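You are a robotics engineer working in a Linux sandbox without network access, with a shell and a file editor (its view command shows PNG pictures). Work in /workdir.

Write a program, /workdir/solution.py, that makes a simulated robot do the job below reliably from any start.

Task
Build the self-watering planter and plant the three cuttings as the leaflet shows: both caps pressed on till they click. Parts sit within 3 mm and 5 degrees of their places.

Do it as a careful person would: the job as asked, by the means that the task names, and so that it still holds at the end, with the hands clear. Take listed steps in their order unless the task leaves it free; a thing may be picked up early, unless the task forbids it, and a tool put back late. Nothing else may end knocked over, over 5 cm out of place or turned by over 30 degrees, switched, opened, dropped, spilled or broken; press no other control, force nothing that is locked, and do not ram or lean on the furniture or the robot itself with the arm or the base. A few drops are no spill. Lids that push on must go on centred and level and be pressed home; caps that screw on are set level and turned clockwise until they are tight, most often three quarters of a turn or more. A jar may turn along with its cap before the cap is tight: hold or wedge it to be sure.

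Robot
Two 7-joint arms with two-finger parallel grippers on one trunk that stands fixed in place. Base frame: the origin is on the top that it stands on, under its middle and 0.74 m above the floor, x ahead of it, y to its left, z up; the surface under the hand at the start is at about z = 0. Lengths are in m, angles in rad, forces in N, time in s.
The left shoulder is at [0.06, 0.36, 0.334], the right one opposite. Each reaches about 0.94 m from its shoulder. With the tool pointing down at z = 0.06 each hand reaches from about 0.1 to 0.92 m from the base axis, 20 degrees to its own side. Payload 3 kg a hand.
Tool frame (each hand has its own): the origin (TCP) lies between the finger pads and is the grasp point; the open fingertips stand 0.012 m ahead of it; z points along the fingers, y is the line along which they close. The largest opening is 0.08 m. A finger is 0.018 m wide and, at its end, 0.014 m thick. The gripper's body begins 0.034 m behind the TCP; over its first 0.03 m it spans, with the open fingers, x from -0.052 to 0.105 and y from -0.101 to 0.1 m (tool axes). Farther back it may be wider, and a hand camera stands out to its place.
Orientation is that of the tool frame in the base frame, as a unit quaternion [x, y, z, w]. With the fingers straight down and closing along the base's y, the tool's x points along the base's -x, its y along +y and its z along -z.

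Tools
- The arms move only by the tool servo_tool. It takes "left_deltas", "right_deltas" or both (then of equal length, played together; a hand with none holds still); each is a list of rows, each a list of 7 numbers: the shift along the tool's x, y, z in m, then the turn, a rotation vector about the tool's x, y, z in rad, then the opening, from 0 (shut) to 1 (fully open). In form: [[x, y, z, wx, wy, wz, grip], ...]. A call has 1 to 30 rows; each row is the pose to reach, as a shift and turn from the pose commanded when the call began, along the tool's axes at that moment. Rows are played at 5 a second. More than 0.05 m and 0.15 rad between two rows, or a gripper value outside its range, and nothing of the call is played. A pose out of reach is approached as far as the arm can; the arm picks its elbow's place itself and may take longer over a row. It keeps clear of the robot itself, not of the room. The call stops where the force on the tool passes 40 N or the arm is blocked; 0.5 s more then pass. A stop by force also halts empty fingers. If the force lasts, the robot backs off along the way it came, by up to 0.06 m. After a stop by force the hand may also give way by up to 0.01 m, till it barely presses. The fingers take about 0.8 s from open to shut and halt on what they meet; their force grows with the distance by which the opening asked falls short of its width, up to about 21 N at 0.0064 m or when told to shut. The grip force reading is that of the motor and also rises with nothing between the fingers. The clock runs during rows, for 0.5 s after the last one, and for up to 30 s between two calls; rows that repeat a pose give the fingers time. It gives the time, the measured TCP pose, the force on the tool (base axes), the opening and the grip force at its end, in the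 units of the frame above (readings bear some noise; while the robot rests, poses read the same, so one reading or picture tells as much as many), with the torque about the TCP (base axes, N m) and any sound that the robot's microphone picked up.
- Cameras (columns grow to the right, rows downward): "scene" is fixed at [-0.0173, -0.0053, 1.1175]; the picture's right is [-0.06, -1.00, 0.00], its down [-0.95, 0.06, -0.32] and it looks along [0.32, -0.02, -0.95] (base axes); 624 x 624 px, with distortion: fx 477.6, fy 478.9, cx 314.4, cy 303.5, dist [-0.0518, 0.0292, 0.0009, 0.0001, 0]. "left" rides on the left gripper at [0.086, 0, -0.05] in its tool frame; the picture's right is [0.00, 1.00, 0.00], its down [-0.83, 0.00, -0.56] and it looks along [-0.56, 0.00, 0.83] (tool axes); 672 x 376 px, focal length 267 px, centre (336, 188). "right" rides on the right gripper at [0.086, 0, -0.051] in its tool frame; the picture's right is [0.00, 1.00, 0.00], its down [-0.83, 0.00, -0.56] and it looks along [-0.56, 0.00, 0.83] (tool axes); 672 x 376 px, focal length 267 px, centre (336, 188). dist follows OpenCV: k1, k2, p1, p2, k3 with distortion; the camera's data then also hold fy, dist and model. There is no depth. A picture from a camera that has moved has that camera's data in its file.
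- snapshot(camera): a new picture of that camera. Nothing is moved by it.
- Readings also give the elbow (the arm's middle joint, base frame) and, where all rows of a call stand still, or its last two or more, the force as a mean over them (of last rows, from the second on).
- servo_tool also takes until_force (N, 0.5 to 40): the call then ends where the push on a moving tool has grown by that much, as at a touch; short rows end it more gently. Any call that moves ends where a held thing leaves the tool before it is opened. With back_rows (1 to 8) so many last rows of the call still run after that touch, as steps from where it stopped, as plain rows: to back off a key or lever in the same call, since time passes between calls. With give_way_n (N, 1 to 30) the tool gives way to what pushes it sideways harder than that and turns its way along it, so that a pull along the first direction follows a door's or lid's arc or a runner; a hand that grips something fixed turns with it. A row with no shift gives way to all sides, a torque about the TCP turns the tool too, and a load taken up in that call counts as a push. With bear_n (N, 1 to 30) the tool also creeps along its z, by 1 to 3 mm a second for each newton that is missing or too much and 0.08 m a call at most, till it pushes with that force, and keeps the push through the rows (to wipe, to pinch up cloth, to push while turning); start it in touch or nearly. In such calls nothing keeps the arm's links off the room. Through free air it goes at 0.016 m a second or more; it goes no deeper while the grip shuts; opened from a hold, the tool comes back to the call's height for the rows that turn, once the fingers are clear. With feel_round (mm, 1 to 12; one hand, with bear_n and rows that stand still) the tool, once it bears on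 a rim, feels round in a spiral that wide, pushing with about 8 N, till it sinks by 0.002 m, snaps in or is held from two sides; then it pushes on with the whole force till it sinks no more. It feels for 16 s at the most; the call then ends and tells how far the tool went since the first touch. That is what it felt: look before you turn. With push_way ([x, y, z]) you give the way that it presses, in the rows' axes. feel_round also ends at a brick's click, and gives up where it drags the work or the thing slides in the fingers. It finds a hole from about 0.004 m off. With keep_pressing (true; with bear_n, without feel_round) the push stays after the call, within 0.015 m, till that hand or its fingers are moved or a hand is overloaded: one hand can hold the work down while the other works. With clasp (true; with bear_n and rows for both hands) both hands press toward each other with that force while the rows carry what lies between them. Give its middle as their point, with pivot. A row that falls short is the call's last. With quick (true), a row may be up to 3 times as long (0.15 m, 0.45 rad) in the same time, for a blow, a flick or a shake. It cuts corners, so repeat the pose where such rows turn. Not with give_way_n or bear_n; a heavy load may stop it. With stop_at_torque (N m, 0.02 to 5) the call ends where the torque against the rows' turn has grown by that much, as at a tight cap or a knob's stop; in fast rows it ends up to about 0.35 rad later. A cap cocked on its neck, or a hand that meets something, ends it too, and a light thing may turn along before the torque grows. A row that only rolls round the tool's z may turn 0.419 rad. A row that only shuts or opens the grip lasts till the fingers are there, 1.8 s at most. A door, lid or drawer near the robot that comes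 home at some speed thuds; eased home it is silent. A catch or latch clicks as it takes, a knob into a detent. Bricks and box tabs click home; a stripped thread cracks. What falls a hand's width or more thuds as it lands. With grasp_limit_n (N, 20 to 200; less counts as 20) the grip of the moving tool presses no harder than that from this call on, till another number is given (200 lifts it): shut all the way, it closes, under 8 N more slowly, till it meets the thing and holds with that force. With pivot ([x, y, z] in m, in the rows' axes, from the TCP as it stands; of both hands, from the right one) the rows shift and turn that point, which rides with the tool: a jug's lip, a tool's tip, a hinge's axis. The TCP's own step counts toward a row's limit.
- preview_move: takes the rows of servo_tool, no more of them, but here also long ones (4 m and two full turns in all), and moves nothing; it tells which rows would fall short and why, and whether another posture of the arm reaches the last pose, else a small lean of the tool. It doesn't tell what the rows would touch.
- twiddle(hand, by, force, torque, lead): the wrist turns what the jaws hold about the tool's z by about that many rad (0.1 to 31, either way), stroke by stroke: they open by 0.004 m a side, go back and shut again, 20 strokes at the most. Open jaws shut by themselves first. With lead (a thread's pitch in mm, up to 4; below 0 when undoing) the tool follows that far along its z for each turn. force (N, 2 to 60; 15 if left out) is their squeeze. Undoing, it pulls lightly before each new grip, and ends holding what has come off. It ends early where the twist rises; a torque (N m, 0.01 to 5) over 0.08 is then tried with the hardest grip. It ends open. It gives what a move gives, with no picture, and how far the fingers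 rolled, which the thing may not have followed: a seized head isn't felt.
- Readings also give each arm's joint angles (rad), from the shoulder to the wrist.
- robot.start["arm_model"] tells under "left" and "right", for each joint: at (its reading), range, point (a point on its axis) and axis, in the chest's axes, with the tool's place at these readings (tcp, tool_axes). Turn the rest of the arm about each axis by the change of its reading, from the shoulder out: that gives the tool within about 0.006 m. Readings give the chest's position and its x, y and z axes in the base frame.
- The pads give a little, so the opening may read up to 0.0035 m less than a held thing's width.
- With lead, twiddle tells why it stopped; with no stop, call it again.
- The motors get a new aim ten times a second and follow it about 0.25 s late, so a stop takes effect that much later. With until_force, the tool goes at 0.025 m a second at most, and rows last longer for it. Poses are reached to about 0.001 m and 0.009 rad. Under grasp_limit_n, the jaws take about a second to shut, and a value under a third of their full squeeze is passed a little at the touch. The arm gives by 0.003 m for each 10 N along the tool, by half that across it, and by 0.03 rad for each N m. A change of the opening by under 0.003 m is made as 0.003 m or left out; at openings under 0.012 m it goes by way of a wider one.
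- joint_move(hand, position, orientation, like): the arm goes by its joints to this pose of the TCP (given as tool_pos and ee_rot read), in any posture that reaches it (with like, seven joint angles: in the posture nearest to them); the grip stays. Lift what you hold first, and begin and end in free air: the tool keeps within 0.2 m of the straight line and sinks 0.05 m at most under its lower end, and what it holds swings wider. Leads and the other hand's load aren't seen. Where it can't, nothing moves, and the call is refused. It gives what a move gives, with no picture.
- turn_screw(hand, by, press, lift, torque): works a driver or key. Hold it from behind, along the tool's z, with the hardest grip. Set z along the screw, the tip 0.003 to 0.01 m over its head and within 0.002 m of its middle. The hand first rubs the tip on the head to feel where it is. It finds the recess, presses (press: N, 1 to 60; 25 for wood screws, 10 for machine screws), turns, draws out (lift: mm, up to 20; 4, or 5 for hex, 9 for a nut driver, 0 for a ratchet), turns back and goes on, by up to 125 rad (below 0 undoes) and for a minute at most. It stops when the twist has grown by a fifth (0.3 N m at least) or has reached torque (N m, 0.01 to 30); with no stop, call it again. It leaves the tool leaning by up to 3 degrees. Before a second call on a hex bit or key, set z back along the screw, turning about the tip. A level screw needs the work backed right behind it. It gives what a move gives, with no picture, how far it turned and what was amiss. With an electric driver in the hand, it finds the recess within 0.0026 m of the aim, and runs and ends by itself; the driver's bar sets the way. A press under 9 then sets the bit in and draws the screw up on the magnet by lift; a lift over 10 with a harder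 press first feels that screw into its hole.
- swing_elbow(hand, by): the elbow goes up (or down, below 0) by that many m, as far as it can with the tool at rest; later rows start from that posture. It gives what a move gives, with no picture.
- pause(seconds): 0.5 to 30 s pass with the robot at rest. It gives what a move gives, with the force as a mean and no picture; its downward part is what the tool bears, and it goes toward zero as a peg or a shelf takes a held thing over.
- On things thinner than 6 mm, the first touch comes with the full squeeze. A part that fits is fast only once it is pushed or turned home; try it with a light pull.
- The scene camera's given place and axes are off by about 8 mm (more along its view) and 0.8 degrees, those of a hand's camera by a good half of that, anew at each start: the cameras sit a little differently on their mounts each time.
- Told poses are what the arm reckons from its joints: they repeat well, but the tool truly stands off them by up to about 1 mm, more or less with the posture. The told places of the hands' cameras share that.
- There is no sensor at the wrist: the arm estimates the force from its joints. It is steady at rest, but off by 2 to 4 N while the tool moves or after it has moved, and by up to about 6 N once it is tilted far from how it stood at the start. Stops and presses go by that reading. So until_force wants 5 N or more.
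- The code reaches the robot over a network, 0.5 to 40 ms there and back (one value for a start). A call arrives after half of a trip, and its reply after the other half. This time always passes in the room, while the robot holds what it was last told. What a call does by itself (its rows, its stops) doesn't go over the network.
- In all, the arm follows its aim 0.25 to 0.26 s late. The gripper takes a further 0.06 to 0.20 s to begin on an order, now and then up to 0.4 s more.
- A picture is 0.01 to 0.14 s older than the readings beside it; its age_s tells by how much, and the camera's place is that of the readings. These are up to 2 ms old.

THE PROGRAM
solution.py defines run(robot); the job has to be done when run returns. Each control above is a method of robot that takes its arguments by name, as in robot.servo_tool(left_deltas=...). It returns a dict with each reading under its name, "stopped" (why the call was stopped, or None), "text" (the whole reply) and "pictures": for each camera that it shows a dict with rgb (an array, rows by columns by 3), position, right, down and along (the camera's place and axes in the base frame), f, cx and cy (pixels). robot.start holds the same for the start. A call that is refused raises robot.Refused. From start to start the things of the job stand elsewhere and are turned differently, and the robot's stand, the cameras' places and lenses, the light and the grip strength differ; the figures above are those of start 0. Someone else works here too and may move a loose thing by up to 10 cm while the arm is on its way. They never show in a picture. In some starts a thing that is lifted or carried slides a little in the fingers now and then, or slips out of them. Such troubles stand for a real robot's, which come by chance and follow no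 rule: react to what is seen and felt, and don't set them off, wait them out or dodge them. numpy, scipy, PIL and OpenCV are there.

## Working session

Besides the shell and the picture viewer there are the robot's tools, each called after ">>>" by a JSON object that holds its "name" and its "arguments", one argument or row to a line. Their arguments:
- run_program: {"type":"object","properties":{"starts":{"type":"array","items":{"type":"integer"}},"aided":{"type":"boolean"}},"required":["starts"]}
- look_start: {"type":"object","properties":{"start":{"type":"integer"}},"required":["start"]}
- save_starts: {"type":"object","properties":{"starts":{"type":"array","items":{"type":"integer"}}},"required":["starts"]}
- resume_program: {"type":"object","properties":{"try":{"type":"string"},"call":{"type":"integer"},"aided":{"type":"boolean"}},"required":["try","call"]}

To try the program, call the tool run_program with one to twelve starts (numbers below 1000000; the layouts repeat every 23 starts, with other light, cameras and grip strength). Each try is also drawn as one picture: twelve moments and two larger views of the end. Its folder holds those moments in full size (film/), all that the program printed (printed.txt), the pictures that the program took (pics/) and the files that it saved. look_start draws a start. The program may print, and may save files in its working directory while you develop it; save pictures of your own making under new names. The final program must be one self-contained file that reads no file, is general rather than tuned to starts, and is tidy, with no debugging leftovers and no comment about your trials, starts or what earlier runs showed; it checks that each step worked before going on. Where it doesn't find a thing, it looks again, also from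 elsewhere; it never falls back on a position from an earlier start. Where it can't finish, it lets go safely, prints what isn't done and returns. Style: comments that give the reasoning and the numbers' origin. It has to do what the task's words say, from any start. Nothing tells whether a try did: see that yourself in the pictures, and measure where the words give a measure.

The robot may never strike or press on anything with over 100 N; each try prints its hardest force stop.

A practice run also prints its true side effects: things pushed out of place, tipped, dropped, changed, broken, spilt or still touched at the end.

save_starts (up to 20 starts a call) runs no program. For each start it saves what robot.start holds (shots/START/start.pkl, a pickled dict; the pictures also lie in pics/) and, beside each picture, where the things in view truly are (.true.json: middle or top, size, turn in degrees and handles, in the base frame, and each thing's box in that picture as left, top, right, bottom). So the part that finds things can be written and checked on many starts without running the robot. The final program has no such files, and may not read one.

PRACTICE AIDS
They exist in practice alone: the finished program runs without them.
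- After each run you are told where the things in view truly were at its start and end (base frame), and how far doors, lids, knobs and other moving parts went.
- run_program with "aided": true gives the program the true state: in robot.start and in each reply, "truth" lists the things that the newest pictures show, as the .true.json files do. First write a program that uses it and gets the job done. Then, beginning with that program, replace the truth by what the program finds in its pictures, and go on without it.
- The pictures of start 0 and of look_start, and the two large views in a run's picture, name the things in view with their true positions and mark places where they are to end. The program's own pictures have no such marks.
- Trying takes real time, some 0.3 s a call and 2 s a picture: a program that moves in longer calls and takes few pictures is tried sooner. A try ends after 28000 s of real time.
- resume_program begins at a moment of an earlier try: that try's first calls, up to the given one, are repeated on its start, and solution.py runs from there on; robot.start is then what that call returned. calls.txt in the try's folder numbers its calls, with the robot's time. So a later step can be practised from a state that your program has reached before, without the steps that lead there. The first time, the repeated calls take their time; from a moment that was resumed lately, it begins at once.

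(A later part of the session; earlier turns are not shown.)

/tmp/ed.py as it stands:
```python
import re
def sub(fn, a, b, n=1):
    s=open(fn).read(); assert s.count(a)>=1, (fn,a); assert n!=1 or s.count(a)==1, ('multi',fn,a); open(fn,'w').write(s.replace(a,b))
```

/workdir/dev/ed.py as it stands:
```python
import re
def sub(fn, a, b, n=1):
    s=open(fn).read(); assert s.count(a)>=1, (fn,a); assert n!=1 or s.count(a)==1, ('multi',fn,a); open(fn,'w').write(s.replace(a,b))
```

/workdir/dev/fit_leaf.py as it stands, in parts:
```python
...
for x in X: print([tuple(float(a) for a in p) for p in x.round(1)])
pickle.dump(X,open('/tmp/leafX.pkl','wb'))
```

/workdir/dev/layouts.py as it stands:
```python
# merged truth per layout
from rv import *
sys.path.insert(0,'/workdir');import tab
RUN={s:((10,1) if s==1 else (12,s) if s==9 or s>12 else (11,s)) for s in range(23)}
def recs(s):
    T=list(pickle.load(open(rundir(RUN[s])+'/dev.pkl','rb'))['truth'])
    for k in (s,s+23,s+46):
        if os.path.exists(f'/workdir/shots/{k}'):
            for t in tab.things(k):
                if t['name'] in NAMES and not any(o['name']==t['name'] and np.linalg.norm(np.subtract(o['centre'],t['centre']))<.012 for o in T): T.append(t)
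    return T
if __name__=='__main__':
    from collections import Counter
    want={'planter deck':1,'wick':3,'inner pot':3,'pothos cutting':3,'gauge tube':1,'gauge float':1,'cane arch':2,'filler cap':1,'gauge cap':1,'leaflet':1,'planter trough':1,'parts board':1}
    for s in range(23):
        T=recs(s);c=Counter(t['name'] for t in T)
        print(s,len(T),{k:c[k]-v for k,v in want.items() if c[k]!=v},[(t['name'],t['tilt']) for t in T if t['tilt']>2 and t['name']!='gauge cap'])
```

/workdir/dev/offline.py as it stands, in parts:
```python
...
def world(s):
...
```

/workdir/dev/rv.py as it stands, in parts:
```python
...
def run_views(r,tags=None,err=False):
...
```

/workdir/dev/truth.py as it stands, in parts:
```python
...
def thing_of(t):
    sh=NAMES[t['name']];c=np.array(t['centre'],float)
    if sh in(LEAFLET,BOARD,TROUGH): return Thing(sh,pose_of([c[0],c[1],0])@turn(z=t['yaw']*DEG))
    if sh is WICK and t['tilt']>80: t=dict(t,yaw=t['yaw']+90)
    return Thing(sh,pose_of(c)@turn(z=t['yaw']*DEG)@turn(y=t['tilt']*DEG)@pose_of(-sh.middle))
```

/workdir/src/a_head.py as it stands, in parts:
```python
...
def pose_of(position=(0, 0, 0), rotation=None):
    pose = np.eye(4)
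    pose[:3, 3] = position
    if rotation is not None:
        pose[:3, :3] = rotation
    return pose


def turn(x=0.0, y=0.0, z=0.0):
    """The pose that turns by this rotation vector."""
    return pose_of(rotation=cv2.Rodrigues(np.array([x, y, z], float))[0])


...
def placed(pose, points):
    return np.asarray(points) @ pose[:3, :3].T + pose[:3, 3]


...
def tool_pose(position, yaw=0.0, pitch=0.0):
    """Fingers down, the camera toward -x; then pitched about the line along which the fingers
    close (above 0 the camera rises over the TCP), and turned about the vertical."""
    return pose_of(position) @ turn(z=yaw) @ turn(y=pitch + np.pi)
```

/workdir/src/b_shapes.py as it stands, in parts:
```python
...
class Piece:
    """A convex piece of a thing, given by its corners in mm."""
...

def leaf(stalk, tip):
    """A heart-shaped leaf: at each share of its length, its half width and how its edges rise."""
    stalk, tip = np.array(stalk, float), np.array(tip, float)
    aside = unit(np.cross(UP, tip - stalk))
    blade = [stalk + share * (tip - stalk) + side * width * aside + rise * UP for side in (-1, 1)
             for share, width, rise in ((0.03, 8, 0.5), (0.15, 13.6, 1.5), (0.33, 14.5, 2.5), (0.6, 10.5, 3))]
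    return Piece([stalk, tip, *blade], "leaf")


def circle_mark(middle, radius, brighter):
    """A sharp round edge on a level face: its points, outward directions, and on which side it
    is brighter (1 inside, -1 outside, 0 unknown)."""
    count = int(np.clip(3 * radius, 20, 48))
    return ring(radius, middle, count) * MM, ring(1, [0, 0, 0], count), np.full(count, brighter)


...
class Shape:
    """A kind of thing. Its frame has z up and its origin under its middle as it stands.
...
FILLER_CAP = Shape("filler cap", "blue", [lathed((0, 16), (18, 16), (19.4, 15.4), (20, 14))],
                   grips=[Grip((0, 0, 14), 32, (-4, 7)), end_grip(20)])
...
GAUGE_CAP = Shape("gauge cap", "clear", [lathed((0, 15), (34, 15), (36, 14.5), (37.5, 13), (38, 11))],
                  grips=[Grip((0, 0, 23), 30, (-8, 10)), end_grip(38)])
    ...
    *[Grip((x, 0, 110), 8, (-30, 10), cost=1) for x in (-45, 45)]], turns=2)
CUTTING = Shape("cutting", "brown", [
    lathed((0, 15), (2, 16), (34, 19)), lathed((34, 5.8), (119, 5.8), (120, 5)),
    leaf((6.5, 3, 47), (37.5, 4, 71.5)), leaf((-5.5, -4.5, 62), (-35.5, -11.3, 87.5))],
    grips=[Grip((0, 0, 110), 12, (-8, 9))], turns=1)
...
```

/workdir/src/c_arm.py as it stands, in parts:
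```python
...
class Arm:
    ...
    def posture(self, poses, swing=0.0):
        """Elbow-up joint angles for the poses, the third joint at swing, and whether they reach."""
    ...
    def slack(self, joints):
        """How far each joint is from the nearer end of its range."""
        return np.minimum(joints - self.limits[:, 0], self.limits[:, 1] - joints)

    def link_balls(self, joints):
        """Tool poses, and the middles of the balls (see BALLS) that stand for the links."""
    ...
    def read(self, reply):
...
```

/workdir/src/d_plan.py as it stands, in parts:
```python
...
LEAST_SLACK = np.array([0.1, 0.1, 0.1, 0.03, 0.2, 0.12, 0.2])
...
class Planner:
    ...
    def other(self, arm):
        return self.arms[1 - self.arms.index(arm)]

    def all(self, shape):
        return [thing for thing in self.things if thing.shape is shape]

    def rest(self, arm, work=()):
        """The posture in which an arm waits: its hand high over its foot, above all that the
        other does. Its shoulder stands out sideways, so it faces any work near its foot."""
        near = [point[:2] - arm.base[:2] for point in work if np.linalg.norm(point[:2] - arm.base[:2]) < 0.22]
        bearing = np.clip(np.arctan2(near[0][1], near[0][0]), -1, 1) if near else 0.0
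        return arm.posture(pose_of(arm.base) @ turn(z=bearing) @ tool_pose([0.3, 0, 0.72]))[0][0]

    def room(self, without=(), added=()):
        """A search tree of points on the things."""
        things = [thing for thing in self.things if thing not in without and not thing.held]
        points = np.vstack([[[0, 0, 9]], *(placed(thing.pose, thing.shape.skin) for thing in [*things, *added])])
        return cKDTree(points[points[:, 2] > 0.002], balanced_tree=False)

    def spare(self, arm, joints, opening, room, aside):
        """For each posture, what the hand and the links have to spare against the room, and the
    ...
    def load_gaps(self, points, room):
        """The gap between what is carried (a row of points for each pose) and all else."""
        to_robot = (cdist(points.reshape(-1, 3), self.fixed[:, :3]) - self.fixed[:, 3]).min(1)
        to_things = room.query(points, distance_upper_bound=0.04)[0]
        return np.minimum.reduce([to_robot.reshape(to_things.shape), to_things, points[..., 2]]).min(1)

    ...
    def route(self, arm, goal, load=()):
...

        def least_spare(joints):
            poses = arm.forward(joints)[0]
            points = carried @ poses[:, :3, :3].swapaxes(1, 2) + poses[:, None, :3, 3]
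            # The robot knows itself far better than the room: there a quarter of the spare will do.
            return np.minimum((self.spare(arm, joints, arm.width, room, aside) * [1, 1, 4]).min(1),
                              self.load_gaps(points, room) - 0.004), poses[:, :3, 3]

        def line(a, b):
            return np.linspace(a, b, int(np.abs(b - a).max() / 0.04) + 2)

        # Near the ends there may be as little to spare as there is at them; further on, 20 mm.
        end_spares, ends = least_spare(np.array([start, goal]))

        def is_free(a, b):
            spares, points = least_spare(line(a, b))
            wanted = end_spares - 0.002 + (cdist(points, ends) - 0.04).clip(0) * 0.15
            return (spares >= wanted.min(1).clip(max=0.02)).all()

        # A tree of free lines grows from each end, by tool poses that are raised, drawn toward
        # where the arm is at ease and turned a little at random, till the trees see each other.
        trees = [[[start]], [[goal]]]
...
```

```bash
cd /workdir; cat > /tmp/e7.py <<'EOF'
from ed import sub
import pickle,re
X=pickle.load(open('/tmp/leafX.pkl','rb'))
f='/workdir/src/b_shapes.py'
s=open(f).read()
a=s.index('def leaf(stalk');b=s.index('def circle_mark')
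s=s[:a]+s[b:]
def fmt(x):
    p=['(%g, %g, %g)'%tuple(round(float(v),1) for v in q) for q in x]
    return '[\n    '+',\n    '.join(', '.join(p[k:k+4]) for k in range(0,16,4))+']'
s=s.replace('CUTTING = Shape("cutting"','# Points round the edge of each leaf, from its stalk, and two on its midrib.\nLOWER_LEAF = '+fmt(X[0])+'\nUPPER_LEAF = '+fmt(X[1])+'\nCUTTING = Shape("cutting"')
s=s.replace('    leaf((6.5, 3, 47), (37.5, 4, 71.5)), leaf((-5.5, -4.5, 62), (-35.5, -11.3, 87.5))],','    Piece(LOWER_LEAF, "leaf"), Piece(UPPER_LEAF, "leaf")],')
open(f,'w').write(s)

f='/workdir/src/d_plan.py'
sub(f,'''            return np.minimum((self.spare(arm, joints, arm.width, room, aside) * [1, 1, 4]).min(1),
                              self.load_gaps(points, room) - 0.004), poses[:, :3, 3]
''','''            return np.c_[self.spare(arm, joints, arm.width, room, aside) * [1, 1, 4],
                         self.load_gaps(points, room) - 0.004], poses[:, :3, 3]
''')
sub(f,'''        def least_spare(joints):''','''        def spares(joints):''')
sub(f,'''        # Near the ends there may be as little to spare as there is at them; further on, 20 mm.
        end_spares, ends = least_spare(np.array([start, goal]))
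''','''        # Near the ends, each kind of gap may have as little to spare as at them; further on, 20 mm.
        end_spares, ends = spares(np.array([start, goal]))
''')
sub(f,'''            spares, points = least_spare(line(a, b))
            wanted = end_spares - 0.002 + (cdist(points, ends) - 0.04).clip(0) * 0.15
            return (spares >= wanted.min(1).clip(max=0.02)).all()
''','''            found, points = spares(line(a, b))
            wanted = end_spares - 0.002 + (cdist(points, ends) - 0.04).clip(0)[..., None] * 0.15
            return (found >= wanted.min(1).clip(max=0.02)).all()
''')
EOF
./py /tmp/e7.py; grep -n -A14 "^# Points round" src/b_shapes.py; cat > /tmp/p3.py <<'EOF'
from offline import *
from rv import run_views
for s,sh in ((9,FILLER_CAP),(15,FILLER_CAP),(17,GAUGE_CAP)):
    V,A,T=run_views((19,s),['left '+sh.name],err=True);v=V[-1]
    P=world(s);P.things=v.things;cap=P.all(sh)[0];cap.pose=[thing_of(t) for t in v.e['truth'] if t['name']==sh.name][0].pose
    top=placed(cap.pose,sh.height*UP);print(s,top)
    goals=np.array([tool_pose(top+FINGERTIP*UP,y) for y in np.arange(12)*30*DEG])
    for arm in P.arms:
        aside=P.rest(P.other(arm),[top]);q,ok=arm.posture(goals)
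        print(arm.side,ok.sum());print(np.c_[P.spare(arm,q,0,P.room([cap]),aside)/MM,((arm.slack(q)-LEAST_SLACK)*100).min(1),(arm.slack(q)-LEAST_SLACK).argmin(1)].T.round().astype(int))
EOF
export OMP_NUM_THREADS=1; ./py /tmp/p3.py
```

```text
227:# Points round the edge of each leaf, from its stalk, and two on its midrib.
228-LOWER_LEAF = [
229-    (7.3, 2.9, 46.7), (7.9, -5.5, 47.4), (11.1, -11.1, 52.7), (16.4, -11.2, 57.9),
230-    (20.7, -9.8, 62.4), (25.4, -6.4, 65.4), (31.3, -1.7, 68.7), (37.9, 4.1, 72.1),
231-    (31.4, 9, 68.7), (24.2, 14.5, 64.9), (20.6, 16.3, 61.9), (15, 18, 56.9),
232-    (10.7, 17.3, 52.6), (8.3, 12.3, 48), (17.4, 3.4, 55.1), (26.7, 3.6, 62.6)]
233-UPPER_LEAF = [
234-    (-6.2, -5.2, 60.9), (-9.2, 5.5, 63), (-11.9, 9.1, 67.9), (-15.5, 8.7, 73.7),
235-    (-20.7, 5.5, 78.3), (-24.5, 0.9, 82), (-29.4, -5.2, 85.3), (-34.7, -12.1, 88.1),
236-    (-28.6, -15.1, 84.3), (-21.7, -18.4, 79.8), (-17.5, -19.4, 77.1), (-11.8, -20.8, 70.9),
237-    (-6.7, -18, 65.3), (-5.3, -14.2, 61.8), (-16, -6.9, 70.4), (-25, -8.9, 78.3)]
238-CUTTING = Shape("cutting", "brown", [
239-    lathed((0, 15), (2, 16), (34, 19)), lathed((34, 5.8), (119, 5.8), (120, 5)),
240-    Piece(LOWER_LEAF, "leaf"), Piece(UPPER_LEAF, "leaf")],
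241-    grips=[Grip((0, 0, 110), 12, (-8, 9))], turns=1)
9 [ 0.27 -0.24  0.09]
left 12
[[ 27  24  27  27  21  26  27  24  27  27  27  27]
 [196 196 196 196 196 196 196 196 196 196 196 196]
 [ -6  -6  -6  -6  -6  -6  -6  -6  -6  -6  -6  -6]
 [ 65  12 -40  -4  49 101 105 105 105 105 105 105]
 [  6   6   6   6   6   6   1   1   1   1   1   1]]
right 0
[[ 30  30  30  30  30  30  30  30  30  30  30  30]
 [264 264 264 264 264 264 264 264 264 264 264 264]
 [ 48  48  48  48  48  48  48  48  48  48  48  48]
 [ -3  -3  -3  -3  -3  -3  -3  -3 -23 -21  -3  -3]
 [  3   3   3   3   3   3   3   3   6   6   3   3]]
15 [ 0.32 -0.34  0.09]
left 12
[[ 27  25  23  27  27  18  27  25  23  27  27  27]
 [196 196 196 196 196 196 196 196 196 196 196 196]
 [ -3  -3  -3  -3  -3  -3  -3  -3  -3  -3  -3  -3]
 [ 66  14 -38  -5  47  72  72  72  72  72  72  72]
 [  6   6   6   6   6   1   1   1   1   1   1   1]]
right 0
[[ 21  10  30  30  17  30  21  10  30  30  30  30]
 [235 235 235 235 235 235 235 235 235 235 235 235]
 [ 48  48  48  48  48  48  48  48  48  48  48  48]
 [ -3  -3  -3  -3  -3  -3  -3 -14 -29  -3  -3  -3]
 [  3   3   3   3   3   3   3   6   6   3   3   3]]
17 [ 0.27 -0.24  0.13]
left 12
[[ 30  30  27  30  30  30  30  30  27  30  30  30]
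 [242 242 242 242 242 242 242 242 242 242 242 242]
 [-11 -11 -11 -11 -11 -11 -11 -11 -11 -11 -11 -11]
 [ 64  12 -41  -3  50 102 112 112 112 112 112 112]
 [  6   6   6   6   6   6   3   3   3   3   3   3]]
right 0
[[ 30  30  30  30  30  30  30  30  30  30  30  30]
 [282 282 282 282 282 282 282 282 282 282 282 282]
 [ 48  48  48  48  48  48  48  48  48  48  48  48]
 [ -3  -3  -3  -3  -3  -3  -3  -3 -22 -21  -3  -3]
 [  3   3   3   3   3   3   3   3   6   6   3   3]]
```

```bash
cd /workdir; cat > /tmp/p4.py <<'EOF'
from offline import *
P=world(9);P.things=[];L,R=P.arms;room=P.room()
def restp(arm,b,x,z,p=0): 
    q,ok=arm.posture(pose_of(arm.base)@turn(z=b)@tool_pose([x,0,z],0,p*DEG));return q[0],ok[0],(arm.slack(q)-LEAST_SLACK).min()
W=[(.27,-.24,.1),(.32,-.34,.1),(.27,-.34,.14),(.2,-.3,.03),(.3,-.1,.15),(.4,-.45,.03),(.14,-.2,.03),(.2,-.5,.03)]
for b,x,z,p in ((0,.3,.72,0),(-.6,.3,.72,0),(.5,.3,.72,0),(0,.2,.78,0),(0,.15,.85,0),(0,.25,.95,-40),(0,.2,1.05,-70),(.5,.2,1.05,-70),(0,.2,.9,-30)):
    q,ok,sl=restp(R,b,x,z,p)
    out=[]
    for w in W:
        G=np.array([tool_pose(w,y*DEG) for y in range(-90,181,30)]);J,o=L.posture(G);out.append(P.spare(L,J,.03,room,q)[:,2].max()/MM)
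    print(b,x,z,p,ok,round(sl,2),q.round(1),np.round(out),'xmin',R.link_balls(q)[1][0][:,0].min().round(2))
EOF
export OMP_NUM_THREADS=1; ./py /tmp/p4.py
```

```text
0 0.3 0.72 0 True 0.87 [ 0.  -0.5  0.   1.5 -0.   2.1  0. ] [  -8.   -4.  -51.  -41.   48.   34.  -32. -116.] xmin -0.04
-0.6 0.3 0.72 0 True 0.87 [-0.6 -0.5  0.   1.5 -0.   2.1  0. ] [ -23.  -41.  -86.  -50.   48.    8.  -41. -116.] xmin -0.03
0.5 0.3 0.72 0 True 0.87 [ 0.5 -0.5  0.   1.5 -0.   2.1  0. ] [  22.   23.  -16.  -27.   48.   48.  -16. -116.] xmin -0.03
0 0.2 0.78 0 True 0.61 [ 0.  -0.5  0.   1.3 -0.   2.4  0. ] [  -8.   -4.  -51.  -41.   48.   34.  -32. -116.] xmin -0.05
0 0.15 0.85 0 False 0.14 [ 0.  -0.1  0.   0.4 -0.   2.9  0. ] [  -8.   -4.  -51.  -41.   48.   34.  -32. -116.] xmin 0.03
0 0.25 0.95 -40 True 0.33 [ 0.  -0.2  0.   0.5 -0.   2.2  0. ] [  -8.   -4.  -51.  -41.   48.   34.  -32. -116.] xmin 0.02
0 0.2 1.05 -70 True 0.74 [ 0.  -0.5  0.   0.9 -0.   1.6  0. ] [  -8.   -3.  -51.  -41.   48.   34.  -32. -116.] xmin -0.07
0.5 0.2 1.05 -70 True 0.74 [ 0.5 -0.5  0.   0.9 -0.   1.6  0. ] [  22.   23.  -16.  -27.   48.   48.  -16. -116.] xmin -0.06
0 0.2 0.9 -30 True 0.78 [ 0.  -0.5  0.   0.9 -0.   2.2  0. ] [  -8.   -4.  -51.  -41.   48.   34.  -32. -116.] xmin -0.05
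```

```bash
cd /workdir; cat >> /tmp/p4.py <<'EOF'
print()
for x,z,p in ((.3,.72,0),(.22,.85,-20)):
  for b in (0,.4,.8,1.2):
    q,ok,sl=restp(R,b,x,z,p);out=[]
    for w in W:
        G=np.array([tool_pose(w,y*DEG) for y in range(-90,181,30)]);J,o=L.posture(G);out.append(P.spare(L,J,.03,room,q)[:,2].max()/MM)
    print(b,x,z,p,ok,round(sl,2),np.round(out),P.spare(R,q[None],.08,room,P.rest(L))[0].round(3))
print([ (round(np.arctan2(*(w-R.base)[1::-1]),1),round(np.linalg.norm((w-R.base)[:2]),2)) for w in np.array(W)])
EOF
export OMP_NUM_THREADS=1; ./py /tmp/p4.py | tail -10
```

```text
0 0.3 0.72 0 True 0.87 [  -8.   -4.  -51.  -41.   48.   34.  -32. -116.] [0.03 0.28 0.05]
0.4 0.3 0.72 0 True 0.87 [  15.   23.  -23.  -27.   48.   48.  -16. -116.] [0.03 0.31 0.05]
0.8 0.3 0.72 0 True 0.87 [  43.    3.  -19.  -27.   48.   33.  -16. -116.] [0.03 0.35 0.05]
1.2 0.3 0.72 0 True 0.87 [  40.  -24.  -46.  -38.   48.   12.  -16. -116.] [0.03 0.36 0.05]
0 0.22 0.85 -20 True 0.81 [  -8.   -4.  -51.  -41.   48.   34.  -32. -116.] [0.03 0.33 0.05]
0.4 0.22 0.85 -20 True 0.81 [  15.   23.  -23.  -27.   48.   48.  -16. -116.] [0.03 0.34 0.05]
0.8 0.22 0.85 -20 True 0.81 [  43.    3.  -19.  -27.   48.   33.  -16. -116.] [0.03 0.34 0.05]
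1.2 0.22 0.85 -20 True 0.81 [  40.  -24.  -46.  -38.   48.   12.  -16. -116.] [0.03 0.36 0.05]
[(np.float64(0.5), np.float64(0.24)), (np.float64(0.1), np.float64(0.26)), (np.float64(0.1), np.float64(0.21)), (np.float64(0.4), np.float64(0.15)), (np.float64(0.8), np.float64(0.35)), (np.float64(-0.3), np.float64(0.35)), (np.float64(1.1), np.float64(0.18)), (np.float64(-0.8), np.float64(0.2))]
```

```bash
cd /workdir && ls && wc -l src/*.py && cat build
```

```text
bak
build
dev
pics
py
runs
shots
solution.py
src
start0
tab.py
   131 src/a_head.py
   252 src/b_shapes.py
   220 src/c_arm.py
   513 src/d_plan.py
   298 src/e_view.py
   223 src/f_find.py
   242 src/g_crew.py
   385 src/h_job.py
  2264 total
#!/bin/bash
# ./build            final solution.py
# ./build dev/x.py   sources + dev hooks + that runner
cd /workdir
if [ -z "$1" ]; then cat src/*.py | sed '/# DEV$/d' > solution.py; else cat src/*.py dev/truth.py dev/hooks.py "$@" > solution.py; fi
python3 -c "import ast;ast.parse(open('solution.py').read())" && wc -l solution.py
```

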